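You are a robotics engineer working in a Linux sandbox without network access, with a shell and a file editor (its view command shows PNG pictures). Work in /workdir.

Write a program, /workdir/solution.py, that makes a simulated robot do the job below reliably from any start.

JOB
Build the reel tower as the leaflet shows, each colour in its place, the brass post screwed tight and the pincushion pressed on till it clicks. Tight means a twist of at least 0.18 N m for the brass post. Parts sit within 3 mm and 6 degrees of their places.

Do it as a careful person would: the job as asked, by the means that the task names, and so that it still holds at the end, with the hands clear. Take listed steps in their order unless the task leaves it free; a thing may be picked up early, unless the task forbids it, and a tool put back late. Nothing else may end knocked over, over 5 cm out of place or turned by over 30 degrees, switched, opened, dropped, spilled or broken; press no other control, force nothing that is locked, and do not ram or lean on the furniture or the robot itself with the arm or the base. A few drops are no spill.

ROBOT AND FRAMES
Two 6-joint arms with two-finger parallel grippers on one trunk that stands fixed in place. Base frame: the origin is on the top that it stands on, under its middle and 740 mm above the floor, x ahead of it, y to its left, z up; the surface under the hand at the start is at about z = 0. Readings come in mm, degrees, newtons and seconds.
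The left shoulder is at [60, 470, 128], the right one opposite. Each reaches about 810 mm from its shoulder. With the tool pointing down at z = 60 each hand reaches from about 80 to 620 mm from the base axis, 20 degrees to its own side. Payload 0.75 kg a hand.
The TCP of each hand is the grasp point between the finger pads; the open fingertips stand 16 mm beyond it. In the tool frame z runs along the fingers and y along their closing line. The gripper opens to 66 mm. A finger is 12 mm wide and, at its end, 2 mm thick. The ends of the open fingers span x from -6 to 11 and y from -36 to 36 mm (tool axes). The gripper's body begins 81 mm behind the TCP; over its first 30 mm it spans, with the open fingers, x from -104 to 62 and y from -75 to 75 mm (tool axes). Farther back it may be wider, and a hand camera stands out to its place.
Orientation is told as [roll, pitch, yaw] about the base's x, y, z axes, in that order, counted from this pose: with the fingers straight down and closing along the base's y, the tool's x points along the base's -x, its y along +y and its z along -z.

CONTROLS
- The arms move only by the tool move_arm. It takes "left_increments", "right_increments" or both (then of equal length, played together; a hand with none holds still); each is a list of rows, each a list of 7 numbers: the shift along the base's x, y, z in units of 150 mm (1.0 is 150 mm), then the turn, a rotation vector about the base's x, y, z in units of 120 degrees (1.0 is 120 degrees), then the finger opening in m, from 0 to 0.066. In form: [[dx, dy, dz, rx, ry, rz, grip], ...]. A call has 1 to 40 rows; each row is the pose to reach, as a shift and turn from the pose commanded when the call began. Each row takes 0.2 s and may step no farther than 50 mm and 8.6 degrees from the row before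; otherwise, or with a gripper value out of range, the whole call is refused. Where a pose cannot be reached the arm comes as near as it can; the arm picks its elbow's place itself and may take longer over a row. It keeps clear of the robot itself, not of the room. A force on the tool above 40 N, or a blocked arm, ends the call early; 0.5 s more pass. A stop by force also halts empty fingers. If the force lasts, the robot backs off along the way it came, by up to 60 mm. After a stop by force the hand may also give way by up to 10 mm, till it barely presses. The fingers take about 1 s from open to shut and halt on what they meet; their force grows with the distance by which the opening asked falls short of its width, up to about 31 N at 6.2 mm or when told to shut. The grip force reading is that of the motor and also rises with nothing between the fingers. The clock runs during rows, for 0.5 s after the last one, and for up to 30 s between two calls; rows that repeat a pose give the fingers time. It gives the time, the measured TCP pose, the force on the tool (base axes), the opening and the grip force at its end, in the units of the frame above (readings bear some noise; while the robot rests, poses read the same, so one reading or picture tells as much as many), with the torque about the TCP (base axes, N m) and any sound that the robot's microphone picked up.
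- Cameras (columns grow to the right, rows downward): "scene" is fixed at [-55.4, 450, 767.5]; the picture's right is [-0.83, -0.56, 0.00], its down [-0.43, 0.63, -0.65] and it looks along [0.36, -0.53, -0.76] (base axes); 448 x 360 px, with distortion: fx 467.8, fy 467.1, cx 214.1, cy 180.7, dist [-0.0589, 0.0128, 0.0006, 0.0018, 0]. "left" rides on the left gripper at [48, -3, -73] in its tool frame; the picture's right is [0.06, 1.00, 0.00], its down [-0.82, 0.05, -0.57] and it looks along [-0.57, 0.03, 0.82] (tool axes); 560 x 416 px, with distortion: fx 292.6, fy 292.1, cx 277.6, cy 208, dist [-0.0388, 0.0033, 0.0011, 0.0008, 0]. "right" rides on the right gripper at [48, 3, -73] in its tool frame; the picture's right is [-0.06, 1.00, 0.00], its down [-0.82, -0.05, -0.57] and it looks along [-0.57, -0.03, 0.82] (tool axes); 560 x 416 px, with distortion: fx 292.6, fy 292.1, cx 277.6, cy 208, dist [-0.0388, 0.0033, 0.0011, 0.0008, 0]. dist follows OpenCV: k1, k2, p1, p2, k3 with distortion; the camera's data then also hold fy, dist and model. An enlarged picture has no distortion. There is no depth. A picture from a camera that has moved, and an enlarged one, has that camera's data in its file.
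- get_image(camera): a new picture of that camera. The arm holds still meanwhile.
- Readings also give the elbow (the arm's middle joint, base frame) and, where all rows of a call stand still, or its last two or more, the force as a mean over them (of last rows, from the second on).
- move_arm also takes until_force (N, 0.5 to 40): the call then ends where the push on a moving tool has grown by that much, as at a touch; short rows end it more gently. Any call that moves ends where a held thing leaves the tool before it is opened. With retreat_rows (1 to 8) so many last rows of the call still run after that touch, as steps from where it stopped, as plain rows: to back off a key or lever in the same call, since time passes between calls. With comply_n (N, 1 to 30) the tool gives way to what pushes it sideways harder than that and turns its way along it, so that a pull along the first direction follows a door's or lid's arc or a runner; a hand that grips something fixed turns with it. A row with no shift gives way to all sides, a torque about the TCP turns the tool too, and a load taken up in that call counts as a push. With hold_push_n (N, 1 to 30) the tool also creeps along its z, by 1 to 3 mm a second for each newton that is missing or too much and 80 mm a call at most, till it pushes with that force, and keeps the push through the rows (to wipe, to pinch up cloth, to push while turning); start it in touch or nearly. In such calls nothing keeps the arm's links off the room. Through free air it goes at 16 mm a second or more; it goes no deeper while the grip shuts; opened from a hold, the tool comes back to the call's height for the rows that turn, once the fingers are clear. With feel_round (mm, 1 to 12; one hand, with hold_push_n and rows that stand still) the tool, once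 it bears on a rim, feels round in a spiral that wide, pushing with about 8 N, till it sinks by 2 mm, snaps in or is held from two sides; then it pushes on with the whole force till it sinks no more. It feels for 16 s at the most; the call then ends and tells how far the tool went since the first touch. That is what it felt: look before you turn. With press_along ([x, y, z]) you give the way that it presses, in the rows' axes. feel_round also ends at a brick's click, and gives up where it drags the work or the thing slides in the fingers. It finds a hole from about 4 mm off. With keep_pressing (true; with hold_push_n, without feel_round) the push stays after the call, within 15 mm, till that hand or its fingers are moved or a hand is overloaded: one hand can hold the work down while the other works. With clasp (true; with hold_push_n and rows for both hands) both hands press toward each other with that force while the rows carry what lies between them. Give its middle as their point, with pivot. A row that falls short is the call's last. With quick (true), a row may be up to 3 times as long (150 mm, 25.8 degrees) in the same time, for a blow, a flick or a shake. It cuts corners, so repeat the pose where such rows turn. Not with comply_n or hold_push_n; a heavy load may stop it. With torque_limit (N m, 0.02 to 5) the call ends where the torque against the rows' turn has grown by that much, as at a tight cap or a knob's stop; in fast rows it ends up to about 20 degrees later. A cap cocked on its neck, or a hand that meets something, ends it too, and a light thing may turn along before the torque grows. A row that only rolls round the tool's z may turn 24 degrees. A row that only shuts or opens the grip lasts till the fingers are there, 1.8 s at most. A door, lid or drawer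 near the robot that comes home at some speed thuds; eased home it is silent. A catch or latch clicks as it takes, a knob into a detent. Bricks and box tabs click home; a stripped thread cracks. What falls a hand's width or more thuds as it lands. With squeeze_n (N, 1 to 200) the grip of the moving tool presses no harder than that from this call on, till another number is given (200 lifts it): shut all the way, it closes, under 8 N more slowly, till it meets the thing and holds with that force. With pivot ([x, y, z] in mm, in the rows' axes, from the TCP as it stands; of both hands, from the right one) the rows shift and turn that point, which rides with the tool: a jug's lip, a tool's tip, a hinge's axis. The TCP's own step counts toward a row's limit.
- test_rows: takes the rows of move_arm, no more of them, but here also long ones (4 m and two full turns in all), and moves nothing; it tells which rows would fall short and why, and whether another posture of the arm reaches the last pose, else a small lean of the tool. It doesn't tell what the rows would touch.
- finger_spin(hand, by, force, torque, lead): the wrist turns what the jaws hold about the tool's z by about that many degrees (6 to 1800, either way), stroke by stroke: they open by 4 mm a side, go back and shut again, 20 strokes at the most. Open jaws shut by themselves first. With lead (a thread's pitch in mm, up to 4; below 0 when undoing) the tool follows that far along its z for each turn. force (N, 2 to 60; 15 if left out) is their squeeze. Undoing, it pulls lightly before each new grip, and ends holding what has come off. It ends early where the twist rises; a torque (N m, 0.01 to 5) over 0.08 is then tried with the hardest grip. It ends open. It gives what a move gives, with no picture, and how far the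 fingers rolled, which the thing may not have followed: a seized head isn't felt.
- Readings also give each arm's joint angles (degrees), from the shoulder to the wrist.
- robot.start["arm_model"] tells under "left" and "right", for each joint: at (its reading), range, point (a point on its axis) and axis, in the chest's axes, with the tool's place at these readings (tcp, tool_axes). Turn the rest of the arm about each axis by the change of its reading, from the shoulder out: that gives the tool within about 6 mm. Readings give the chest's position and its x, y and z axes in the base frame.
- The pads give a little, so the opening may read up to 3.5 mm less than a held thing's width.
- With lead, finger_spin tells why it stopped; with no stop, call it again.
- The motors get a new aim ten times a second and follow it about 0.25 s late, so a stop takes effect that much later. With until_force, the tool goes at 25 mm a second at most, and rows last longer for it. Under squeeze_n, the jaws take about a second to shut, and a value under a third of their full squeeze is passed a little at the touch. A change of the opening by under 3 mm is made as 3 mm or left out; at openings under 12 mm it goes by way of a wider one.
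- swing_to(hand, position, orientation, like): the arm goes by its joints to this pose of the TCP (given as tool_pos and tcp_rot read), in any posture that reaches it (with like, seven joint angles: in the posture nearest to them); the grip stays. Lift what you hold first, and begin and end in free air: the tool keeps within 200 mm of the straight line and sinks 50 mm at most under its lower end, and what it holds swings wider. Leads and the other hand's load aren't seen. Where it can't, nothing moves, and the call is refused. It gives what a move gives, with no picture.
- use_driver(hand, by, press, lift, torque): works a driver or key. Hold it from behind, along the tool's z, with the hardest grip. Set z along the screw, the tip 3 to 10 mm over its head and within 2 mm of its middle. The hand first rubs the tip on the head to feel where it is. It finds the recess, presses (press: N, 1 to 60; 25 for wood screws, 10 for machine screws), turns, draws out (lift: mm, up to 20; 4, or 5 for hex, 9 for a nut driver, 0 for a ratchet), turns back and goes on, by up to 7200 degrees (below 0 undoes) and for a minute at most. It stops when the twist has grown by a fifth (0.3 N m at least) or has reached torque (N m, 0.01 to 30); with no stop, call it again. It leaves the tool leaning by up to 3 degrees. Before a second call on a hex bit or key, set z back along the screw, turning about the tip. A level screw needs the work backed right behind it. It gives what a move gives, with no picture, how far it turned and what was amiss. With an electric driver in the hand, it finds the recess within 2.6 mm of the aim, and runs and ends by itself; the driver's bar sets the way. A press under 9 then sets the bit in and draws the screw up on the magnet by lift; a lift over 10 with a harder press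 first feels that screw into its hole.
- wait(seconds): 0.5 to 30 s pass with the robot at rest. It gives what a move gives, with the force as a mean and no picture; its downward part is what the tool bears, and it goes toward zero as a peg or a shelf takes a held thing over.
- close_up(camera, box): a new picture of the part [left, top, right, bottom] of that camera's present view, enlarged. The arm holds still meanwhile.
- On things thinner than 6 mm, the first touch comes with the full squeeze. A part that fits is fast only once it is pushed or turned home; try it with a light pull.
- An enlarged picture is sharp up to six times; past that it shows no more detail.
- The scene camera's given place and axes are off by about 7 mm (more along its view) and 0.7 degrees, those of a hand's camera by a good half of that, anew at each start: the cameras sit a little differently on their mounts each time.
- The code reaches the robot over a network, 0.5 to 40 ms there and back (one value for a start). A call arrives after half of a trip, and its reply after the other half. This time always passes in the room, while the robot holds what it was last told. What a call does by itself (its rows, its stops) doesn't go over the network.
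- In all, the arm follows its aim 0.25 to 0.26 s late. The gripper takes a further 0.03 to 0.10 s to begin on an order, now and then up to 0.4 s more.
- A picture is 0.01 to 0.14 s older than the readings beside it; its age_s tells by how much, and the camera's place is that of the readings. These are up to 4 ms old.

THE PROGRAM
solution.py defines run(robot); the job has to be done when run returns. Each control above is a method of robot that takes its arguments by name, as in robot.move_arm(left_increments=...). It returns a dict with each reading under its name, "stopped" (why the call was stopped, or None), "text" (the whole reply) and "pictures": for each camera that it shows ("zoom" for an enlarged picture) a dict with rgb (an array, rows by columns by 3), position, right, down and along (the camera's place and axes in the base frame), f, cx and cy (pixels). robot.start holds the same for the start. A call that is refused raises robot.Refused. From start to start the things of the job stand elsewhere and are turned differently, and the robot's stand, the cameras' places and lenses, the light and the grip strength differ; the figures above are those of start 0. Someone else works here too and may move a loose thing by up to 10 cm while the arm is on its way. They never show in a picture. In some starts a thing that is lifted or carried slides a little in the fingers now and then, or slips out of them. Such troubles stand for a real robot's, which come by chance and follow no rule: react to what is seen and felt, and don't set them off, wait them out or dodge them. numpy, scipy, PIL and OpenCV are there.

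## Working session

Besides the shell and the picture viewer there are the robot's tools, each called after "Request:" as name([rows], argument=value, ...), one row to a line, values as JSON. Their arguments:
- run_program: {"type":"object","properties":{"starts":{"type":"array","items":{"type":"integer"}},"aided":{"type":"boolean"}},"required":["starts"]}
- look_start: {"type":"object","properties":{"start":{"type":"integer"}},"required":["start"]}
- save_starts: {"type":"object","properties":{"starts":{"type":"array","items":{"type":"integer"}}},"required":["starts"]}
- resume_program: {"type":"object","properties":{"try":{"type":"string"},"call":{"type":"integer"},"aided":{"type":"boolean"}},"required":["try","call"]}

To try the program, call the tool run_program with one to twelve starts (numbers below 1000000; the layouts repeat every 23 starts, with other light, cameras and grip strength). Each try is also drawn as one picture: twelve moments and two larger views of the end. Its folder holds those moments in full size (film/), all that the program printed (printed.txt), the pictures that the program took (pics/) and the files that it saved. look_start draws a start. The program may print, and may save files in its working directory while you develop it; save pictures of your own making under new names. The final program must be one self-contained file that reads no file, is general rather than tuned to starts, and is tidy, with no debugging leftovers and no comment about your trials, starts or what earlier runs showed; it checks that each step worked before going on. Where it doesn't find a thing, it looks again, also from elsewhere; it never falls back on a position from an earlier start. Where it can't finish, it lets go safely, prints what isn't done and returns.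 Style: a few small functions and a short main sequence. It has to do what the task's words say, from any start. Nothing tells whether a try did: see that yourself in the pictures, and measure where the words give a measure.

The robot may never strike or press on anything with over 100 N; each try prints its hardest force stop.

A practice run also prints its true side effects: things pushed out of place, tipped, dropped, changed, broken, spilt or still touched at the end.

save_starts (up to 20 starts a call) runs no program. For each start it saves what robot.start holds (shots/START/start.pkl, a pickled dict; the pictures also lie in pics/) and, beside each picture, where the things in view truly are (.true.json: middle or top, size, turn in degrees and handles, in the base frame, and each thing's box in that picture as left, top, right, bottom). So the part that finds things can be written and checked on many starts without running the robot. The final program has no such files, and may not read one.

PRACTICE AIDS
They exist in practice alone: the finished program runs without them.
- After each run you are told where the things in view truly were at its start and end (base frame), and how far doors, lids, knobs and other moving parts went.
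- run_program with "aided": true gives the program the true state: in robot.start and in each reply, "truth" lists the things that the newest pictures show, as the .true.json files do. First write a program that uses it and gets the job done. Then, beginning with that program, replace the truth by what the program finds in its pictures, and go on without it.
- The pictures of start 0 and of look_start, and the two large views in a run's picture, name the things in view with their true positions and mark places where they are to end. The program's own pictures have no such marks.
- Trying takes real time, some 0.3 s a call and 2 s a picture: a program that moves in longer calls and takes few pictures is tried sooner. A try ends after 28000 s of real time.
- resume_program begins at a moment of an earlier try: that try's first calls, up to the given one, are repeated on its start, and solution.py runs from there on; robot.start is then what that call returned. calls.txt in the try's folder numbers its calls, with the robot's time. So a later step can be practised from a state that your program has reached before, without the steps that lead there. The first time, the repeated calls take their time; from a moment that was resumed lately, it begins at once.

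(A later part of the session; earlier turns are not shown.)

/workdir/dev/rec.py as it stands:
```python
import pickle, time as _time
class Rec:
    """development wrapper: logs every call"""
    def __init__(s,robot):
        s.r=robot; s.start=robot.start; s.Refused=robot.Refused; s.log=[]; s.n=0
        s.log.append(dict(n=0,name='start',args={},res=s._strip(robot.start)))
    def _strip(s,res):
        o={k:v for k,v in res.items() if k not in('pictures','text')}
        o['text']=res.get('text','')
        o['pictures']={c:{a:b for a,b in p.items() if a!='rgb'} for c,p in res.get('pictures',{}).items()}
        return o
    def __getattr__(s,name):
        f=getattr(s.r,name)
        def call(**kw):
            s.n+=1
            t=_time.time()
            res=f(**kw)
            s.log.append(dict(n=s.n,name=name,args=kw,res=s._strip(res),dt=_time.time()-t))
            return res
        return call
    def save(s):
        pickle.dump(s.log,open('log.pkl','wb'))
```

```bash
cd /workdir && wc -l src/*.py dev/*.py && cat build.sh
```

```text
   84 src/a_geometry.py
  242 src/b_shapes.py
  127 src/c_camera.py
  251 src/d_arm.py
  116 src/e_bench.py
  132 src/f_handling.py
   17 dev/a1.py
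   35 dev/a2.py
   37 dev/a3.py
   23 dev/a4.py
   20 dev/a5.py
   19 dev/a6.py
   82 dev/common.py
   34 dev/exp1.py
   44 dev/exp2.py
   50 dev/exp3.py
   37 dev/exp4.py
   23 dev/exp5.py
   36 dev/fit0.py
   13 dev/g1.py
    7 dev/g2.py
    8 dev/g3.py
    8 dev/g4.py
   43 dev/geo.py
   34 dev/kin.py
   27 dev/off.py
   63 dev/pfit.py
   11 dev/plan0.py
   22 dev/rec.py
    4 dev/sub.py
   48 dev/util.py
 1697 total
#!/bin/bash
# usage: build.sh extra.py...   (development build)
cat src/[a-y]_*.py dev/rec.py "$@" > solution.py
python3 -m py_compile solution.py
```

```bash
cd /workdir && cat src/a_geometry.py src/b_shapes.py
```

```text
"""Builds the reel tower of the leaflet with two soft arms and their hand cameras.

Lengths are in mm and angles in degrees. A pose is a 4 x 4 matrix in the base frame.
"""
import dataclasses
import functools
import itertools

import cv2
import numpy as np
from scipy.ndimage import gaussian_filter1d
from scipy.optimize import least_squares
from scipy.spatial import ConvexHull
from scipy.spatial.transform import Rotation

X, Y, Z = np.eye(3)
TOOL_DOWN = np.diag([-1., 1, -1])


class Trouble(Exception):
    """A step did not work out."""


# ------------------------------------------------------------------ geometry

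def turn(vector):
    """Rotation matrix of a rotation vector."""
    return Rotation.from_rotvec(np.array(vector, float), degrees=True).as_matrix()


def turn_vector(matrix):
    return Rotation.from_matrix(matrix).as_rotvec(degrees=True)


def pose(place=(0, 0, 0), rotation=np.eye(3)):
    matrix = np.eye(4)
    matrix[:3, :3], matrix[:3, 3] = rotation, place
    return matrix


def moved(frame, points):
    return np.asarray(points) @ frame[:3, :3].T + frame[:3, 3]


def nudged(frame, change):
    """The pose shifted by change[:3] and turned about its own origin by change[3:]."""
    return pose(frame[:3, 3] + change[:3], turn(change[3:]) @ frame[:3, :3])


def shifted(frame, shift):
    return pose(frame[:3, 3] + shift, frame[:3, :3])


def difference(start, end):
    """The change that nudges one pose into another."""
    return np.r_[end[:3, 3] - start[:3, 3], turn_vector(end[:3, :3] @ start[:3, :3].T)]


def unit(vectors):
    return vectors / (np.linalg.norm(vectors, axis=-1, keepdims=True) + 1e-12)


def heading(angles):
    """Level unit vectors at these angles from x."""
    angles = np.radians(angles)
    return np.stack([np.cos(angles), np.sin(angles), 0 * angles], -1)


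def bearing(vector):
    return np.degrees(np.arctan2(vector[1], vector[0]))


def angle_between(first, second):
    return np.degrees(np.arccos(np.clip(unit(first) @ unit(second), -1, 1)))


def axes(along, across):
    """Rotation whose z is `along` and whose y is as near as can be to `across`."""
    along = unit(np.asarray(along, float))
    first = unit(np.cross(across, along))
    return np.column_stack([first, np.cross(along, first), along])


inverse, length = np.linalg.inv, np.linalg.norm


# ------------------------------------------------------------------ shapes

def ring(radius, height, centre=(0, 0), count=24):
    return radius * heading(np.arange(count) * 360 / count) + [*centre, height]


def flat(corners, height):
    return np.c_[corners, np.full(len(corners), height)]


def box_corners(*spans):
    return np.array(list(itertools.product(*spans)), float)


class Shape:
    """Convex pieces for hiding and bumping, and the lines that a camera sees on them."""

    def __init__(self):
        self.planes, self.corners, self.cones = [], np.zeros((0, 3)), []
        self.points, self.tangents, self.skin, self.normals = (np.zeros((0, 3)) for _ in range(4))

    def solid(self, corners, spacing=4.):
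        hull = ConvexHull(corners)
        self.planes.append(np.unique(hull.equations.round(5), axis=0))
        self.corners = np.r_[self.corners, corners[hull.vertices]]
        if spacing:
            triangles, random = corners[hull.simplices], np.random.default_rng(0)
            areas = length(np.cross(triangles[:, 1] - triangles[:, 0], triangles[:, 2] - triangles[:, 0]), axis=1)
            chosen = random.choice(len(areas), int(hull.area / spacing ** 2) + 1, p=areas / areas.sum())
            self.skin = np.r_[self.skin, np.einsum("ij,ijk->ik", random.dirichlet([1, 1, 1], len(chosen)), triangles[chosen])]
            self.normals = np.r_[self.normals, hull.equations[chosen, :3]]
        return self

    def turned(self, *profile, outlined=True):
        """A convex turned piece from its (radius, height) profile."""
        self.cones += list(zip(profile, profile[1:])) if outlined else []
        return self.solid(np.vstack([ring(radius, height) for radius, height in profile]))

    def prism(self, corners, low, high, spacing=4.):
        return self.solid(np.r_[flat(corners, low), flat(corners, high)], spacing)

    def line(self, points, tangents):
        self.points, self.tangents = np.r_[self.points, points], np.r_[self.tangents, unit(tangents)]
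        return self

    def circle(self, radius, height, centre=(0, 0)):
        points = ring(radius, height, centre, int(np.clip(3 * radius, 20, 120)))
        return self.line(points, np.cross(Z, points - [*centre, height]))

    def edges(self, corners, closed=True, spacing=2.):
        for start, end in list(zip(corners, np.roll(corners, -1, 0)))[:None if closed else -1]:
            count = int(length(end - start) / spacing)
            steps = (np.arange(count)[:, None] + 1) / (count + 1)
            self.line(start + steps * (end - start), np.tile(end - start, (count, 1)))
        return self

    def lines_from(self, eye):
        """Points and tangents of the lines, with the outlines of turned pieces as this eye sees them."""
        points, tangents = [self.points], [self.tangents]
        for (low_radius, low), (high_radius, high) in self.cones:
            cosine = (low_radius + (high_radius - low_radius) * (eye[2] - low) / (high - low)) / (length(eye[:2]) + 1e-6)
            if abs(cosine) < .97:
                count = int(abs(high - low) / 1.6) + 1
                steps = (np.arange(count)[:, None] + .5) / count
                for side in heading(bearing(eye) + np.degrees(np.arccos(cosine)) * np.array([1, -1])):
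                    start, end = low_radius * side + low * Z, high_radius * side + high * Z
                    points.append(start + steps * (end - start))
                    tangents.append(np.tile(unit(end - start), (count, 1)))
        return np.vstack(points), np.vstack(tangents)

    def distance(self, points):
        """About how far the points lie outside."""
        return np.min([(points @ planes[:, :3].T + planes[:, 3]).max(-1) for planes in self.planes], 0)

    def hides(self, eye, points):
        """Which of the points lie behind or inside, as seen from the eye."""
        hidden = np.zeros(len(points), bool)
        middle, rays = self.corners.mean(0), points - eye
        nearest = eye + rays * (rays @ (middle - eye) / (rays ** 2).sum(1)).clip(0, 1)[:, None]
        near = length(nearest - middle, axis=1) < length(self.corners - middle, axis=1).max()
        points = points[near]
        for planes in self.planes if near.any() else []:
            height = points @ planes[:, :3].T + planes[:, 3] + .12
            slope = (eye - points) @ planes[:, :3].T + 1e-9
            crossing = -height / slope
            enters, leaves = np.where(slope < 0, crossing, 0).max(1), np.where(slope > 0, crossing, 1).min(1)
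            hidden[near] |= np.maximum(enters, 0) < np.minimum(leaves, 1)
        return hidden


def fingers(opening, margin=0.):
    """The two fingers in the tool's frame, grown by a margin."""
    shape = Shape()
    sections = [(16, -1.5, 10.5, 0, 2.5), (-22, -19, 18, 1.5, 19), (-48, -30, 30, 3, 28), (-62, -31, 31, 4, 29)]
    for side in (1, -1):
        shape.solid(np.vstack([box_corners((back - margin, front + margin),
                                           (side * (opening / 2 + inner - margin), side * (opening / 2 + outer + margin)),
                                           [height + margin]) for height, back, front, inner, outer in sections]), 0)
    return shape


def triangle(side, corner):
    """Corners of a triangle with cut corners, one of them on x; its sides and cuts lie that far from the middle."""
    half = (side - corner / 2) / np.sin(np.radians(60))
    return np.array([(corner * heading(angle) + sign * half * heading(angle + 90))[:2]
                     for angle in (0, 120, 240) for sign in (-1, 1)])


SOCKET, TENON = triangle(6.2, 10), triangle(5.8, 9.4)
FOOT_HOLES, TIER_HOLES = 66.3 * heading(np.arange(5) * 72.), 37 * heading(np.arange(3) * 120.)
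RACK_HOLES = box_corners((-27.5, 27.5), (-72, -24, 24, 72), [0])


def foot_shape():
    """The round foot; its origin is the middle of its top, and its diamond lies toward -x."""
    shape = Shape().turned((85.05, -24), (85.05, 0), outlined=False).circle(85.05, 0).edges(flat(SOCKET, 0))
    for hole in FOOT_HOLES:
        shape.circle(4.2, 0, hole[:2])
    return shape.edges(flat([(-61.65, 0), (-69.25, 12.7), (-76.85, 0), (-69.25, -12.7)], 0))


def rack_shape():
    corners = np.array([(42, 86.5), (-42, 86.5), (-42, -86.5), (42, -86.5)])
    shape = Shape().prism(corners, 0, 12.5).edges(flat(corners, 12.5)).edges(flat(corners, 0))
    for hole in RACK_HOLES:
        shape.circle(4.6, 12.5, hole[:2])
    return shape


def peg_shape():
    return Shape().turned((2.8, 0), (4, 1.3), (4, 60.7), (2.8, 62)).circle(3.2, .2).circle(3.2, 61.8)


def reel_shape():
    shape = Shape().turned((13, 0), (13, 3)).turned((12.2, 3), (12.2, 41)).turned((13, 41), (13, 44))
    for radius, height in [(13, .4), (11.85, 0), (5.4, 0), (12.25, 3)]:
        shape.circle(radius, height).circle(radius, 44 - height)
    return shape


def column_shape():
    shape = Shape().turned((15, 13), (15, 21), (12.5, 25)).turned((12.5, 25), (12.5, 76))
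    shape.turned((12.5, 76), (15, 80), (15, 88)).turned((2.95, 101.5), (2.95, 113.8), (2, 115))
    for radius, height in [(15, 13), (15, 21), (12.5, 25), (15, 80), (15, 88), (2, 115)]:
        shape.circle(radius, height)
    for low, high in (0, 13), (88, 101.5):
        shape.prism(TENON, low, high).edges(flat(TENON, low + .2)).edges(flat(TENON, high - .2))
        for corner in TENON:
            shape.edges(np.array([[*corner, low], [*corner, high]]), closed=False)
    return shape


def tier_shape():
    shape = Shape().turned((20, 0), (20, 14), outlined=False).edges(flat(SOCKET, 14))
    for hole in TIER_HOLES:
        arc = hole + 15 * heading(bearing(hole) + np.linspace(-90, 90, 19))
        roots = arc[[0, -1]] - .64 * hole
        shape.prism(np.r_[arc, roots][:, :2], 0, 14).circle(4.2, 14, hole[:2])
        for level in (0 * Z, 14 * Z):
            shape.line(arc + level, np.cross(Z, arc - hole))
            for side in (0, -1):
                shape.edges(np.array([roots[side], arc[side]]) + level, closed=False)
    return shape


def post_shape():
    shape = Shape().turned((11, 0), (11, 16), (7, 20)).turned((7, 20), (7, 30)).turned((7, 30), (11, 34))
    shape.turned((13, 34), (13, 52)).turned((4, 52), (4, 59), (3, 60))
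    for radius, height in [(3.8, 0), (11, 0), (11, 16), (13, 34), (13, 52), (3, 60)]:
        shape.circle(radius, height)
    return shape


def cushion_shape():
    dome = [(19.9 * np.cos(angle) ** .8, 17 + 14 * np.sin(angle)) for angle in np.radians(np.arange(-10, 81, 6))]
    return Shape().turned((20, 0), (20, 12.5)).circle(20, 0).circle(20, 12.5).turned(*dome)


@functools.cache
def hand_shape(opening):
    """Fingers, rail, both camera housings and wrist."""
    shape = fingers(opening)
    for spans in [((-35, 35), (-77, 77), (-125, -74)), ((-112, -30), (-26, 26), (-140, -85)),
                  ((30, 64), (-12, 12), (-98, -72)), ((-38, 38), (-38, 38), (-240, -125))]:
        shape.solid(box_corners(*spans), 0)
    return shape


def tilted(place, azimuth=0, tilt=0):
    """A tool pose that points down and leans toward an azimuth; at a positive tilt the camera is underneath."""
    return pose(place, turn(azimuth * Z) @ turn(-tilt * Y) @ TOOL_DOWN)


def spun(frame, angle):
    return frame @ pose(rotation=turn(angle * Z))


@dataclasses.dataclass(eq=False)
class Kind:
    """What parts of one make have in common."""
    shape: Shape
    width: float = 0          # between the pads
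    grips: tuple = ()         # tool poses in the part's frame
    step: int = 15            # a grip may go round the part's axis by multiples of this
    symmetry: int = 15        # the part is the same after a turn of this much
    reversible: bool = False  # both ends are alike
    weight: float = .1        # N

    @property
    def height(self):
        return self.shape.corners[:, 2].max()


def grips_at(place, azimuth=0, pad=(3, 0, 9), tilts=(0, 12, 24, 34, 44, 54, -24, -36, -46, -56)):
    """Tool poses that put this point of the pads at a place."""
    return [tilted(place, azimuth, tilt) @ inverse(pose(pad)) for tilt in tilts]


FOOT, RACK = Kind(foot_shape()), Kind(rack_shape())
PEG = Kind(peg_shape(), 8, grips_at(44 * Z), reversible=True, weight=0)
REEL = Kind(reel_shape(), 24.4, grips_at(27 * Z), reversible=True)
COLUMN = Kind(column_shape(), 30, grips_at(83 * Z), symmetry=120, weight=.3)
TIER = Kind(tier_shape(), 30, grips_at((31, 0, 7.5), 180, (4, 0, 11.5)) + grips_at((31, 0, 7.5), 0, (4, 0, 11.5)), 120, 120)
POST = Kind(post_shape(), 26, grips_at(42 * Z), weight=1.6)
CUSHION = Kind(cushion_shape(), 40, grips_at(8 * Z, 0, (3, 0, 11)))


@dataclasses.dataclass(eq=False)
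class Part:
    name: str
    kind: Kind
    frame: np.ndarray = None

    @property
    def middle(self):
        return moved(self.frame, self.kind.height / 2 * Z)

    @property
    def corners(self):
        return moved(self.frame, self.kind.shape.corners)
```

```bash
cd /workdir && cat src/c_camera.py src/d_arm.py
```

```text
# ------------------------------------------------------------------ pictures

class View:
    """A picture with the calibrated pose of its camera."""

    def __init__(self, picture, frame, occluders=()):
        self.rgb = picture["rgb"].astype(np.float32)
        self.frame, self.eye, self.occluders = frame, frame[:3, 3], list(occluders)
        self.focal = np.array([picture["f"], picture.get("fy", picture["f"])])
        self.middle = np.array([picture["cx"], picture["cy"]])
        self.distortion = np.array(picture.get("dist", np.zeros(5)), float)
        self.size = np.array(self.rgb.shape[1::-1])

    def move(self, correction):
        self.frame = correction @ self.frame
        self.eye, self.occluders = self.frame[:3, 3], [(shape, correction @ frame) for shape, frame in self.occluders]

    def project(self, points):
        local = (points - self.eye) @ self.frame[:3, :3]
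        a, b = (local[..., k] / np.maximum(local[..., 2], 1) for k in (0, 1))
        a, b = np.clip(a, -2, 2), np.clip(b, -2, 2)
        k1, k2, p1, p2, _ = self.distortion
        square = a * a + b * b
        gain = 1 + k1 * square + k2 * square ** 2
        return self.middle + self.focal * np.stack([a * gain + 2 * p1 * a * b + p2 * (square + 2 * a * a),
                                                    b * gain + 2 * p2 * a * b + p1 * (square + 2 * b * b)], -1)

    def shows(self, pixels, margin=2):
        return ((pixels > margin) & (pixels < self.size - 1 - margin)).all(-1)

    def colours(self, pixels):
        grid = pixels.reshape(-1, pixels.shape[-2], 2).astype(np.float32)
        found = cv2.remap(self.rgb, grid, None, cv2.INTER_CUBIC, borderMode=cv2.BORDER_REPLICATE)
        return found.reshape(pixels.shape[:-1] + (3,))

    def scale(self, point):
        """Pixels to the millimetre at a point."""
        return self.focal[0] / max((point - self.eye) @ self.frame[:3, 2], 1)

    def hidden(self, points, others=()):
        hidden = np.zeros(len(points), bool)
        for shape, frame in [*self.occluders, *others]:
            back = inverse(frame)
            hidden |= shape.hides(moved(back, self.eye), moved(back, points))
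        return hidden


class EdgeScan:
    """The edges that a picture shows across the lines of a shape, within `reach` mm of where they should be."""

    STEPS = 30

    def __init__(self, view, shape, frame, reach, others=()):
        points, tangents = shape.lines_from(moved(inverse(frame), view.eye))
        points, tangents = moved(frame, points), tangents @ frame[:3, :3].T
        seen = view.shows(view.project(points)) & ~view.hidden(points, [(shape, frame), *others])
        self.points, tangents = points[seen], tangents[seen]
        self.pixels = view.project(self.points)
        along = unit(view.project(self.points + .1 * tangents) - self.pixels)
        self.across = along[:, ::-1] * [1, -1]
        self.scale = view.scale(frame[:3, 3])
        self.step = max(reach * self.scale / self.STEPS, .4)
        self.slopes = np.stack([((view.project(moved(nudged(pose(frame[:3, 3]), change), self.points - frame[:3, 3]))
                                  - self.pixels) * self.across).sum(1) / (.01 * self.step) for change in .01 * np.eye(6)], 1)
        self.strength, self.place = self.find_edges(view, along) if seen.any() else np.zeros((2, 0, 2 * self.STEPS + 1))

    def find_edges(self, view, along):
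        """For each point and step across its line: how sure an edge is there, and exactly where."""
        steps = np.arange(-self.STEPS, self.STEPS + 1)
        grid = self.pixels[:, None] + self.across[:, None] * (steps * self.step)[:, None]
        spread = np.clip(.35 * self.scale, .7, 4)
        profile = np.mean([view.colours(grid + along[:, None] * spread * k) for k in (-1, -.5, 0, .5, 1)], 0)
        blur = max(.8 / self.step, .8)
        change = gaussian_filter1d(profile, blur, axis=1, order=1) * blur
        slope, contrast = length(change, axis=2), length(change / (profile.clip(0) + 25), axis=2)
        before, after = np.roll(slope, 1, 1), np.roll(slope, -1, 1)
        peak = (slope > before) & (slope >= after) & view.shows(grid, 1) & (abs(steps) < self.STEPS)
        sure = contrast ** 2 / (contrast ** 2 + .035 ** 2) * (.6 + .4 * contrast / (contrast + .1))
        return peak * sure, steps + (before - after) / np.minimum(2 * (before - 2 * slope + after), -1e-6)


def freedom(frame, pivot, spread):
    """The ways in which a pose may be off: by so much along and about the axes of a pivot."""
    directions, lever = pivot[:3, :3].T, frame[:3, 3] - pivot[:3, 3]
    return np.r_[np.c_[directions, np.zeros((3, 3))], np.c_[np.cross(np.radians(directions), lever), directions]].T * spread


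def fit(shape, frame, views, spread, reaches=(6, 2.5, 1), others=()):
    """The pose at which the shape's lines lie on the pictures' edges, and the share of them that do.

    `spread` holds the likely error of `frame`: six numbers, or a matrix whose columns are the ways it may be off.
    """
    ways = np.diag(spread) if np.ndim(spread) == 1 else np.asarray(spread)
    start, amounts, random = frame, np.zeros(ways.shape[1]), np.random.default_rng(0)
    for reach in reaches:
        scans = [EdgeScan(view, shape, frame, reach, others) for view in views]
        strength, place, slopes = (np.vstack([getattr(scan, name) for scan in scans]) for name in ("strength", "place", "slopes"))
        if len(strength) < 10:
            return frame, 0.
        amounts = best_amounts(strength, place, slopes @ ways, amounts, random)
        frame = nudged(start, ways @ amounts)
    scans = [EdgeScan(view, shape, frame, 1, others) for view in views]
    near = [(scan.strength * (abs(scan.place) * scan.step < max(.25 * scan.scale, .8))).max(1) for scan in scans]
    return frame, float(np.mean(np.concatenate(near) > .25)) if sum(map(len, near)) else 0.


def best_amounts(strength, place, slopes, amounts, random):
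    """Searches the scans for the change that puts most points on edges, first at random and then by least squares."""
    steps, rows = EdgeScan.STEPS, np.arange(len(strength))
    identity, change = np.eye(len(amounts)), np.zeros(len(amounts))
    normal = slopes.T @ slopes / len(slopes)
    for width in (5, 3.5, 2.5, 1.7):
        offsets = np.arange(-steps, steps + 1)
        near = (strength[:, :, None] * np.exp(-.5 * ((offsets[:, None] - offsets) / width) ** 2)).max(1)
        scatter = np.linalg.cholesky(inverse(identity + normal / (width ** 2 / 2) ** 2))
        tries = change + random.normal(size=(1200, len(change))) @ scatter.T * random.uniform(0, 1.2, (1200, 1))
        index = (tries @ slopes.T).round().astype(int).clip(-steps, steps) + steps
        scores = near[rows, index].sum(1) - .01 * len(rows) * ((amounts + tries) ** 2).sum(1)
        change = tries[scores.argmax()]
    for width in (2.5, 2, 1.5, 1.5, 1.5):
        weights = strength * np.exp(-.5 * ((place - (slopes @ change)[:, None]) / width) ** 2)
        chosen = weights.argmax(1)
        weights = weights[rows, chosen, None] * slopes / (4 * width ** 2)
        change = np.linalg.solve(weights.T @ slopes + identity, weights.T @ place[rows, chosen] - amounts)
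    return amounts + change


# ------------------------------------------------------------------ arms

UPPER_ARM, FOREARM, HAND = np.array([60., 0, 300]), 300., 200.
JOINT_LOW = np.array([-100, -95, 14, -168, 12, -168])
JOINT_HIGH = np.array([120, 66, 170, 168, 122, 168])
PARKED = np.array([0., -20, 80, 0, 110, 0])
WIDE_OPEN = 66.


class Arm:
    """One arm: its kinematics, the errors of its readings and camera, and its moves."""

    def __init__(self, robot, side):
        self.robot, self.side, self.sign = robot, side, 1 if side == "right" else -1
        start = robot.start
        self.shoulder = np.add(start["arm_model"][side]["point"][1], start["chest position"])
        self.errors = np.zeros(15)  # joint offsets, camera mount shift and turn, shoulder shift
        self.drift = np.eye(4)      # what is left of them at the present posture
        self.sightings = []
        # How each joint gives, in degrees: sag for each N m of load, friction, friction for each N m
        self.give = np.array([[0, .14, .1, .55, .4, 0], [.15, .1, .42, .22, .28, .2], [0, .1, 0, 0, 0, 0]]).T
        self.doubt = np.eye(3) * (.4 * self.give[:, None] + .01) ** 2
        self.lens = start["pictures"][side]
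        self.opening = WIDE_OPEN
        self.take_readings(start, np.array(start[side + "_joint angles"])[[0, 1, 3, 4, 5, 6]])
        camera = inverse(self.read_pose) @ self.given_camera(start["pictures"][side])
        self.given_mount = pose([47.7, 2.9 * self.sign, -72.6], camera[:3, :3])
        self.offsets = [self.read_pose[:3, :3] @ (camera - self.given_mount)[:3, 3]]
        self.aim = None
        self.held, self.in_hand = None, None

    # Kinematics

    def chain(self, joints):
        """The tool's pose, and each joint's axis and place, for true joint angles."""
        rotation, place, axes_, places = np.eye(3), self.shoulder, [], []
        links = [(self.sign * Z, 0 * X), (Y, UPPER_ARM), (Y, FOREARM * X),
                 (self.sign * X, 0 * X), (Y, 0 * X), (self.sign * X, HAND * X)]
        for (axis, link), angle in zip(links, joints - np.array([0, 0, 90, 0, 0, 0])):
            axes_.append(rotation @ axis)
            places.append(place)
            rotation = rotation @ cv2.Rodrigues(axis * np.radians(angle))[0]
            place = place + rotation @ link
        return pose(place, rotation[:, ::-1] * [-1, 1, 1]), np.array(axes_), np.array(places)

    def unchain(self, tool):
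        """Joint angles that give this pose, elbow up, or None."""
        wrist = tool[:3, 3] - HAND * tool[:3, 2] - self.shoulder
        span, upper = length(wrist), length(UPPER_ARM)
        if not 60 < span < upper + FOREARM - .1:
            return None
        at_shoulder = np.degrees(np.arccos((span ** 2 + upper ** 2 - FOREARM ** 2) / (2 * span * upper)))
        at_elbow = np.degrees(np.arccos((upper ** 2 + FOREARM ** 2 - span ** 2) / (2 * upper * FOREARM)))
        crank = angle_between(UPPER_ARM, Z)
        lift, bend = angle_between(wrist, Z) - at_shoulder - crank, 180 + crank - at_elbow
        forearm = turn(bearing(wrist) * Z) @ turn((lift + bend - 90) * Y)
        rest = forearm.T @ (tool[:3, 2::-1] * [1, 1, -1])
        twist, roll = np.degrees(np.arctan2([rest[1, 0], rest[0, 1]], [-rest[2, 0], rest[0, 2]]))
        return np.array([self.sign * bearing(wrist), lift, bend,
                         self.sign * twist, angle_between(rest[:, 0], X), self.sign * roll])

    def tool_at(self, joints, errors=None):
        """The true pose of the tool at these readings of the joints."""
        errors = self.errors if errors is None else errors
        return self.drift @ shifted(self.chain(joints + errors[:6])[0], errors[12:])

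    def joints_for(self, tool):
        """The readings at which the tool truly has this pose, or None where it is out of reach."""
        joints = self.unchain(shifted(inverse(self.drift) @ tool, -self.errors[12:]))
        if joints is not None:
            joints = joints - self.errors[:6]
            return joints if ((joints > JOINT_LOW) & (joints < JOINT_HIGH)).all() else None

    def mount(self, errors=None):
        return nudged(self.given_mount, (self.errors if errors is None else errors)[6:12])

    @property
    def tool(self):
        return self.tool_at(self.joints)

    def causes(self, joints, direction, push=0):
        """What makes each joint give, when it moves in this direction and the tool pushes down so hard."""
        tool, axes_, places = self.chain(joints)
        weights = [(7.8, places[1:3].mean(0), 1), (6.9, places[2:4].mean(0), 2), (8.8, moved(tool, [-10, 0, -110]), 5),
                   ((self.held.kind.weight if self.held else 0) - push, moved(tool, 10 * Z), 5)]
        load = sum(np.einsum("ij,ij->i", np.cross(middle - places, -Z), axes_) * (np.arange(6) <= last) * weight
                   for weight, middle, last in weights) / 1000
        return np.c_[load, -direction, -direction * abs(load)]

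    def aim_for(self, joints, direction=np.zeros(6), push=0):
        return self.chain(joints - (self.causes(joints, direction, push) * self.give).sum(1))[0]

    def learn_give(self, joints, direction):
        """Learns from how far a free move has ended off these joint readings."""
        for k, causes in enumerate(self.causes(joints, direction)):
            if abs(direction[k]) > .99 and abs(self.joints[k] - joints[k]) < 1.5:
                gain = self.doubt[k] @ causes / (causes @ self.doubt[k] @ causes + .3 ** 2)
                self.give[k] += gain * (self.joints[k] - joints[k])
                self.doubt[k] -= np.outer(gain, causes @ self.doubt[k])

    # Readings and pictures

    def take_readings(self, reply, near):
        """Keeps a reply, and works out the joint angles more finely than they are told."""
        self.reply = reply
        self.width = reply[self.side + "_grip_width"]
        angles = Rotation.from_euler("xyz", reply[self.side + "_tcp_rot"], degrees=True)
        self.take_pose(pose(reply[self.side + "_tool_pos"], angles.as_matrix() @ TOOL_DOWN), near)

    def take_pose(self, read_pose, near):
        self.read_pose, joints = read_pose, self.unchain(read_pose)
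        self.joints = joints if joints is not None and abs(joints - near).max() < 2 else near

    def call(self, control, **arguments):
        reply = getattr(self.robot, control)(**arguments)
        self.take_readings(reply, np.array(reply[self.side + "_joint angles"])[[0, 1, 3, 4, 5, 6]])
        return reply

    @staticmethod
    def given_camera(picture):
        rotation = Rotation.from_matrix(np.column_stack([picture[k] for k in ("right", "down", "along")]))
        return pose(picture["position"], rotation.as_matrix())

    def box_around(self, points):
        """The part of the picture that holds these points, or None if that is most of it."""
        view = View(self.lens, self.tool @ self.mount())
        pixels = view.project(points).clip(0, view.size - 1)
        half = view.size / 2 * np.clip(((np.ptp(pixels, axis=0) + 16) / view.size).max(), 1 / 6, 1)
        middle = ((pixels.min(0) + pixels.max(0)) / 2).clip(half, view.size - half)
        return np.r_[middle - half, middle + half].round().astype(int).tolist() if half[0] < .45 * view.size[0] else None

    def look(self, points=None):
        """A picture of the hand's camera: the whole view, or an enlarged part that holds these points."""
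        box = None if points is None else self.box_around(points)
        reply = self.robot.close_up(camera=self.side, box=box) if box else self.robot.get_image(camera=self.side)
        return self.view_of(reply["pictures"]["zoom" if box else self.side])

    def view_of(self, picture):
        """A picture tells the tool's pose more finely than a reply does, but for a steady offset."""
        told = self.given_camera(picture) @ inverse(self.given_mount)
        self.offsets.append(told[:3, 3] - self.reply[self.side + "_tool_pos"])
        self.take_pose(shifted(told, -np.median(self.offsets, 0)), self.joints)
        return View(picture, self.tool @ self.mount(), [(fingers(self.width, 1.5), self.tool)])

    def calibrate(self, foot):
        """Fits the arm's errors to all its sightings of the tower's foot."""
        spread = np.r_[1, .7, .7, 3, 3, 3, 4, 4, 6, .4, .4, .4, 4, 4, 1]

        def misfit(errors):
            mount = self.mount(errors)
            gaps = [difference(foot, self.tool_at(joints, errors) @ mount @ seen) for joints, seen in self.sightings]
            return np.r_[np.ravel(np.array(gaps) / [.4, .4, .4, .12, .12, .12]), errors / spread]

        self.errors = least_squares(misfit, self.errors, loss="soft_l1").x

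    # Moves

    def restate_aim(self):
        """Gives the arm a known aim where it stands, as rows count from the last aim."""
        self.aim = self.aim_for(self.joints)
        angles = Rotation.from_matrix(self.aim[:3, :3] @ TOOL_DOWN).as_euler("xyz", degrees=True)
        self.call("swing_to", hand=self.side, position=self.aim[:3, 3].tolist(), orientation=angles.tolist(),
                  like=self.reply[self.side + "_joint angles"])

    def send(self, changes, **options):
        """One call of rows, each a change from the present aim."""
        rows = [[*(change[:3] / 150), *(change[3:] / 120), self.opening / 1000] for change in changes]
        reply = self.call("move_arm", **{self.side + "_increments": rows}, **options)
        self.aim = None if reply["stopped"] or self.aim is None else nudged(self.aim, changes[-1])
        return reply

    def follow(self, path, push=None):
        """Goes through joint readings, aiming off for sag and friction; `push` (N) is for moves that touch."""
        if self.aim is None:
            self.restate_aim()
        aims, last = [self.aim], self.joints
        for joints in path:
            direction, last = np.tanh((joints - last) / .05), joints
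            change = difference(aims[-1], self.aim_for(joints, direction, push or 0))
            count = int(max(length(change[:3]) / 45, length(change[3:]) / 8.2)) + 1
            aims += [nudged(aims[-1], change * k / count) for k in range(1, count + 1)]
        for first in range(1, len(aims), 20):
            reply = self.send([difference(self.aim, aim) for aim in aims[first:first + 20]])
            if reply["stopped"]:
                raise Trouble(f"the {self.side} arm was stopped: {reply['stopped']}")
        if push is None:
            self.learn_give(last, direction)
        note("follow", self, last, direction, push)  # dev

    def joint_path(self, start, end):
        change = difference(self.chain(start)[0], self.chain(end)[0])
        count = int(np.ceil(max(length(change[:3]) / 34, length(change[3:]) / 6.5, abs(end - start).max() / 6.5) - .001))
        return [start + (end - start) * k / count for k in range(1, count + 1)]

    def line_path(self, start, end, step=15):
        """Joint readings along a straight line of the tool, or None where it leaves the reach."""
        change = difference(start, end)
        count = int(max(length(change[:3]) / step, length(change[3:]) / 5)) + 1
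        path = [self.joints_for(nudged(start, change * k / count)) for k in range(1, count + 1)]
        if all(joints is not None for joints in path) and abs(np.diff(path, axis=0)).max(initial=0) < 40:
            return path

    def glide(self, tool, step=12, within=None, push=None):
        """Takes the tool straight to a pose, and corrects till it is within so many millimetres."""
        path = self.line_path(self.tool, tool, step)
        if path is None:
            raise Trouble(f"the {self.side} hand cannot reach there")
        self.follow(path, push)
        for _ in range(4 if within else 0):
            if length(self.tool[:3, 3] - tool[:3, 3]) > within:
                self.follow(path[-1:], push)

    def levers(self, point):
        """How a point that rides with the tool moves for a degree of each joint."""
        _, axes_, places = self.chain(self.joints + self.errors[:6])
        return np.cross(np.radians(axes_), point - places)

    def line_up(self, mouth, gap, within):
        """Brings the load's lower end to where lowering the shoulder alone takes it to the mouth.

        Only the wrist is used, as joints at rest are held exactly by their friction.
        """
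        for _ in range(10):
            tip = (self.tool @ self.in_hand)[:3, 3]
            levers = self.levers(tip)
            down = levers[1] / -levers[1, 2]
            slant = levers[3:5] + levers[3:5, 2:] * down
            miss = (mouth - tip - (tip - mouth)[2] * down)[:2]
            note("line_up", miss, (tip - mouth)[2])  # dev
            if length(miss) < within:
                break
            change = np.zeros(6)
            change[3:5] = np.linalg.solve(slant[:, :2].T, miss).clip(-1.5, 1.5)
            change[3:5] *= abs(change[3:5]) * length(slant, axis=1) > .5 * within
            height = (tip + change @ levers - mouth)[2]
            change[1] = (gap - height) / levers[1, 2] * (not .5 * gap < height < 2 * gap)
            self.follow([self.joints + change])

    def lower_shoulder(self, depth, push):
        """Lowers the tool by the shoulder alone."""
        change = np.eye(6)[1] * depth / -self.levers(self.tool[:3, 3])[1, 2]
        self.follow([self.joints + change * k / 3 for k in (1, 2, 3)], push)

    def relax(self):
        self.follow([self.joints], push=0)

    def grip(self, opening, **options):
        self.opening = float(np.clip(opening, 0, WIDE_OPEN))
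        return self.send([np.zeros(6)], **options)
```

```bash
cd /workdir && cat src/e_bench.py src/f_handling.py
```

```text
# ------------------------------------------------------------------ planning

MAT_TOP = 9.
APPROACH = 50.


class Bench:
    """Both arms and all that is known to stand on the table; plans moves that keep clear of it."""

    def __init__(self, robot):
        self.right, self.left = self.arms = [Arm(robot, side) for side in ("right", "left")]
        self.parts = []
        self.mat = np.array([[-1000, -1000], [1000, 1000]])

    def floor(self, points):
        """The height of the mat or the table under these points."""
        return MAT_TOP * ((points[..., :2] > self.mat[0]) & (points[..., :2] < self.mat[1])).all(-1)

    def obstacles(self, *left_out):
        return np.vstack([np.full((1, 3), 9999.)] + [moved(part.frame, part.kind.shape.skin) for part in self.parts
                                                     if part.frame is not None and part not in left_out])

    def clearance(self, arm, joints, points, opening, loaded=False):
        """How near the hand, its load and the forearm come to these points; how near the hand comes to the floor."""
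        tool, hand = arm.tool_at(joints), hand_shape(round(opening))
        elbow, wrist = arm.chain(joints)[2][2:4]
        high = points[points[:, 2] > min(elbow[2], wrist[2]) - 80] - elbow
        forearm = length(high - (high @ (wrist - elbow) / FOREARM ** 2).clip(0, 1)[:, None] * (wrist - elbow), axis=1) - 42
        gaps, lows = [forearm.min(initial=40)], []
        for shape, frame in [(hand, tool)] + ([(arm.held.kind.shape, tool @ arm.in_hand)] if loaded else []):
            corners = moved(frame, shape.corners)
            near = points[((points > corners.min(0) - 30) & (points < corners.max(0) + 30)).all(1)]
            gaps.append(shape.distance(moved(inverse(frame), near)).min(initial=40))
            lows.append((corners[:, 2] - self.floor(corners)).min())
        return min(gaps), min(lows)

    @staticmethod
    def awkwardness(joints):
        """A cost for postures near the joints' limits, a straight wrist or a stretched elbow."""
        room = np.minimum(joints - JOINT_LOW, JOINT_HIGH - joints)
        return abs(joints[3]) / 30 + abs(joints[5]) / 120 + (np.clip(1 - room / [10, 10, 25, 25, 20, 25], 0, 1) ** 2).sum() * 12

    def pose_cost(self, arm, tools, points, opening):
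        """A cost for going through these poses of the tool; infinite where one is out of reach or bumps."""
        path = [arm.joints_for(tool) for tool in tools]
        if any(joints is None for joints in path) or abs(path[-1] - path[0]).max() > 50:
            return np.inf
        gap, low = np.min([self.clearance(arm, joints, points, opening) for joints in path], 0)
        if gap < 1.5 or low < 1:
            return np.inf
        return max(map(self.awkwardness, path)) + 40 * np.clip(1 - gap / 14, 0, 1) ** 2 + 10 * np.clip(1 - low / 6, 0, 1)

    def best_grip(self, arm, part, goal, grips):
        """The cheapest way for this arm to take the part and put it at the goal: cost, grip, and the goal as turned."""
        kind, points, best = part.kind, self.obstacles(part), (np.inf, None, None)
        angles = np.arange(0, 360, kind.step)
        for grip in grips:
            base_cost = angle_between(grip[:3, 2], -Z) / 8 + 4 * (grip[2, 0] > .1)
            if base_cost > best[0]:
                continue
            takes, puts = np.full((2, len(angles)), np.inf)
            for index, angle in enumerate(angles):
                tool = spun(part.frame, angle) @ grip
                if abs(tool[2, 1]) < .25 and tool[2, 2] < -.4:
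                    line = [shifted(tool, -back * tool[:3, 2]) for back in (0, APPROACH / 2, APPROACH)]
                    takes[index] = self.pose_cost(arm, line, points, kind.width + 20) + 20 * abs(tool[2, 1])
            for index, angle in enumerate(angles if takes.min() + base_cost < best[0] else []):
                tool = spun(goal, angle) @ grip
                puts[index] = self.pose_cost(arm, [tool, shifted(tool, 25 * Z), shifted(tool, 60 * Z)], points, kind.width + 12)
            turns = angles - angles[:, None]
            costs = base_cost + takes[:, None] + puts + np.where(turns % kind.symmetry, np.inf, 0)
            take, put = np.unravel_index(costs.argmin(), costs.shape)
            if costs.min() < best[0]:
                best = costs.min(), spun(np.eye(4), angles[take]) @ grip, spun(goal, turns[take, put])
        return best

    @staticmethod
    def joints_above(arm, tool, height):
        """Joint readings with the tool raised to a height, and drawn in or out as far as the reach asks."""
        outward = heading(bearing(tool[:3, 3] - arm.shoulder))
        for shift in sorted(range(-200, 100, 15), key=abs):
            joints = arm.joints_for(shifted(tool, max(height - tool[2, 3], 0) * Z + shift * outward))
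            if joints is not None:
                return joints

    def travel(self, arm, tool):
        """Takes the hand over everything in between to a pose in free air."""
        if length(tool[:3, 3] - arm.tool[:3, 3]) > 100:
            arm.drift = np.eye(4)
        start, end, points = arm.joints, arm.joints_for(tool), self.obstacles(arm.held)
        if end is None:
            raise Trouble(f"the {arm.side} hand cannot reach there")

        def gap(joints):
            return self.clearance(arm, joints, points, max(arm.width, arm.opening), arm.held is not None)

        needed, lowest = np.minimum(np.minimum(gap(start), gap(end)) - 3, [18, 130])
        far = length(tool[:2, 3] - arm.tool[:2, 3]) > 110
        routes = []
        for height in range(0, 420, 30):
            up, over = (self.joints_above(arm, ends, height) for ends in (arm.tool, tool))
            if up is None or over is None or 0 < height < min(arm.tool[2, 3], tool[2, 3]):
                continue
            legs = [arm.joint_path(*leg) for leg in ((start, up), (up, over), (over, end))]
            legs[1] = legs[1] or [over]
            gaps = [np.reshape([gap(joints) for joints in leg], (-1, 2)) for leg in legs]
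            slack = min(np.vstack(gaps)[:, 0].min() - needed, np.vstack(gaps)[:, 1].min() - lowest,
                        gaps[1][len(gaps[1]) // 4:len(gaps[1]) * 3 // 4 + 1, 1].min() - 70 * far)
            routes.append((slack, sum(legs, [])))
            if slack >= 0:
                break
        if not routes:
            raise Trouble(f"the {arm.side} hand finds no way there")
        arm.follow(max(routes, key=lambda route: route[0])[1])


# ------------------------------------------------------------------ handling

@dataclasses.dataclass
class Seat:
    """A place on the tower: `offset` is the part's pose on its `base`, into or onto which it goes by `depth`."""
    base: Part
    offset: np.ndarray
    depth: float
    lead: float = 0  # how much higher still the part has to come in

    @property
    def frame(self):
        return self.base.frame @ self.offset


def refit(bench, part, views, spread, reaches=(4, 1.5), pivot=None):
    """Corrects a part's pose from pictures, and returns the share of its lines that they bear out."""
    others = [(other.kind.shape, other.frame) for other in bench.parts if other is not part and other.frame is not None]
    ways = freedom(part.frame, pose(part.frame[:3, 3]) if pivot is None else pivot, spread)
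    before = part.frame  # dev
    part.frame, support = fit(part.kind.shape, part.frame, views, ways, reaches, others)
    note("refit", part, views, others, before, support)  # dev
    return support


def anchor(bench, arm, views):
    """Takes the arm's remaining error at this posture from how the foot appears."""
    foot, known = bench.foot, bench.foot.frame
    if refit(bench, foot, views[:1], [2.5, 2.5, 2, .3, .3, .4], (7, 2.5, 1), pose(arm.tool[:3, 3])) > .45:
        correction = known @ inverse(foot.frame)
        arm.drift = correction @ arm.drift
        for view in views:
            view.move(correction)
    foot.frame = known


def look_at_load(bench, arm, views, reaches=(8, 3, 1.2)):
    """Measures how the load sits in the fingers."""
    arm.held.frame = arm.tool @ arm.in_hand
    support = refit(bench, arm.held, views, [2.5, .8, 2.5, 2.5, 4, 2], reaches, arm.tool)
    arm.in_hand = inverse(arm.tool) @ arm.held.frame
    return support


def turned_like(goal, part):
    """The goal, turned about its axis as far toward the part's present turn as the part's symmetry allows."""
    angle = bearing(turn(np.cross(part.frame[:3, 2], goal[:3, 2]) * 57.3) @ part.frame[:3, 0] @ goal[:3, :3])
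    return spun(goal, angle if part.kind.symmetry < 120 else 120 * round(angle / 120))


def holding(arm):
    return abs(arm.width - arm.held.kind.width + 1.5) < 5 and arm.width > 2.5


def take(bench, arm, part, grip):
    """Looks at the part from close by, grips it and lifts it."""
    arm.opening = min(part.kind.width + 22, WIDE_OPEN)
    tool = part.frame @ grip
    bench.travel(arm, shifted(tool, -APPROACH * tool[:3, 2]))
    view = arm.look(part.middle + 1.3 * (part.corners - part.middle))
    if refit(bench, part, [view], [4, 4, 1.5, 1, 1, 3], (10, 3, 1.2), pose(part.middle)) < .5:
        raise Trouble(f"the {part.name} is not where it was")
    arm.glide(part.frame @ grip, within=1.8)
    arm.grip(0)
    arm.held, arm.in_hand = part, inverse(arm.tool) @ part.frame
    note("say", arm, "gripped")  # dev
    if not holding(arm):
        raise Trouble(f"the fingers missed the {part.name}")
    arm.glide(shifted(arm.tool, 28 * Z), push=0)


def sighting_pose(bench, arm, tool, mouth):
    """A pose near this one from which the load does not hide the mouth."""
    points, back = bench.obstacles(arm.held), inverse(arm.in_hand)
    for shift in [0 * X] + [size * way for size in (10, 20, 30, 40) for way in heading(np.arange(0, 360, 45))]:
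        near = shifted(tool, shift)
        eye, rim = arm.mount()[:3, 3], moved(inverse(near), mouth + ring(4, 0))
        hidden = arm.held.kind.shape.hides(moved(back, eye), moved(back, rim)) | fingers(arm.width).hides(eye, rim)
        joints = arm.joints_for(near)
        if hidden.mean() < .4 and joints is not None and bench.clearance(arm, joints, points, arm.width, True)[0] > 8:
            return near
    return tool


def enter(bench, arm, seat, goal):
    """Finds the mouth of the seat and starts the load into it; returns the goal as measured."""
    part, gap = arm.held, 4.
    for attempt in range(7):
        mouth = shifted(goal, seat.depth * Z)
        above = shifted(mouth, (seat.lead + 13) * Z) @ inverse(arm.in_hand)
        bench.travel(arm, sighting_pose(bench, arm, above, mouth[:3, 3] + seat.lead * Z))
        part.frame = arm.tool @ arm.in_hand
        views = [arm.look(), arm.look(np.r_[part.corners, mouth[:3, 3] + ring(12, 0), mouth[:3, 3] + ring(12, seat.lead)])]
        anchor(bench, arm, views)
        if not holding(arm) or look_at_load(bench, arm, views[1:]) < .35:
            raise Trouble(f"the {part.name} is no longer seen in the fingers")
        refit(bench, seat.base, views, [.6, .6, .4, .8 * (seat.base is not bench.foot), .8 * (seat.base is not bench.foot), 1.5 * (seat.base is not bench.foot)], (3, 1.2))
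        goal = turned_like(seat.frame, part)
        mouth = moved(goal, seat.depth * Z)
        hover = pose(mouth + gap * Z, goal[:3, :3]) @ inverse(arm.in_hand)
        if seat.lead:
            arm.glide(shifted(hover, seat.lead * Z), within=1.8)
        arm.glide(hover, within=3)
        arm.line_up(mouth, gap, .7)
        for depth, push in ((arm.tool @ arm.in_hand)[2, 3] - mouth[2] + 5, 0), (2, 8):
            arm.lower_shoulder(depth, push)
            sunk = mouth[2] - (arm.tool @ arm.in_hand)[2, 3]
            note("say", arm, f"push {push} sunk {sunk:.1f} off {((arm.tool @ arm.in_hand)[:3, 3] - mouth).round(1)}")  # dev
            if sunk > 3.5 or seat.depth > 100:
                return goal
        note("look", arm, mouth + ring(25, 0), "miss")  # dev
        arm.glide(shifted(hover, seat.lead * Z + 4 * Z), push=0)
    raise Trouble(f"the {part.name} does not go in")


def push_home(arm, goal):
    for push in (0, 5, 10):
        arm.glide(shifted(goal, -Z) @ inverse(arm.in_hand), 7, push=push)
        left = (arm.tool @ arm.in_hand)[2, 3] - goal[2, 3]
        note("say", arm, f"home {push} left {left:.1f}")  # dev
        if left < 1.5:
            break


def let_go(arm):
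    """Opens the fingers a little, without a push left in the arm, and draws the hand up."""
    arm.relax()
    arm.grip(arm.width + 14)
    arm.held = None
    arm.glide(shifted(arm.tool, 25 * Z), push=0)
```

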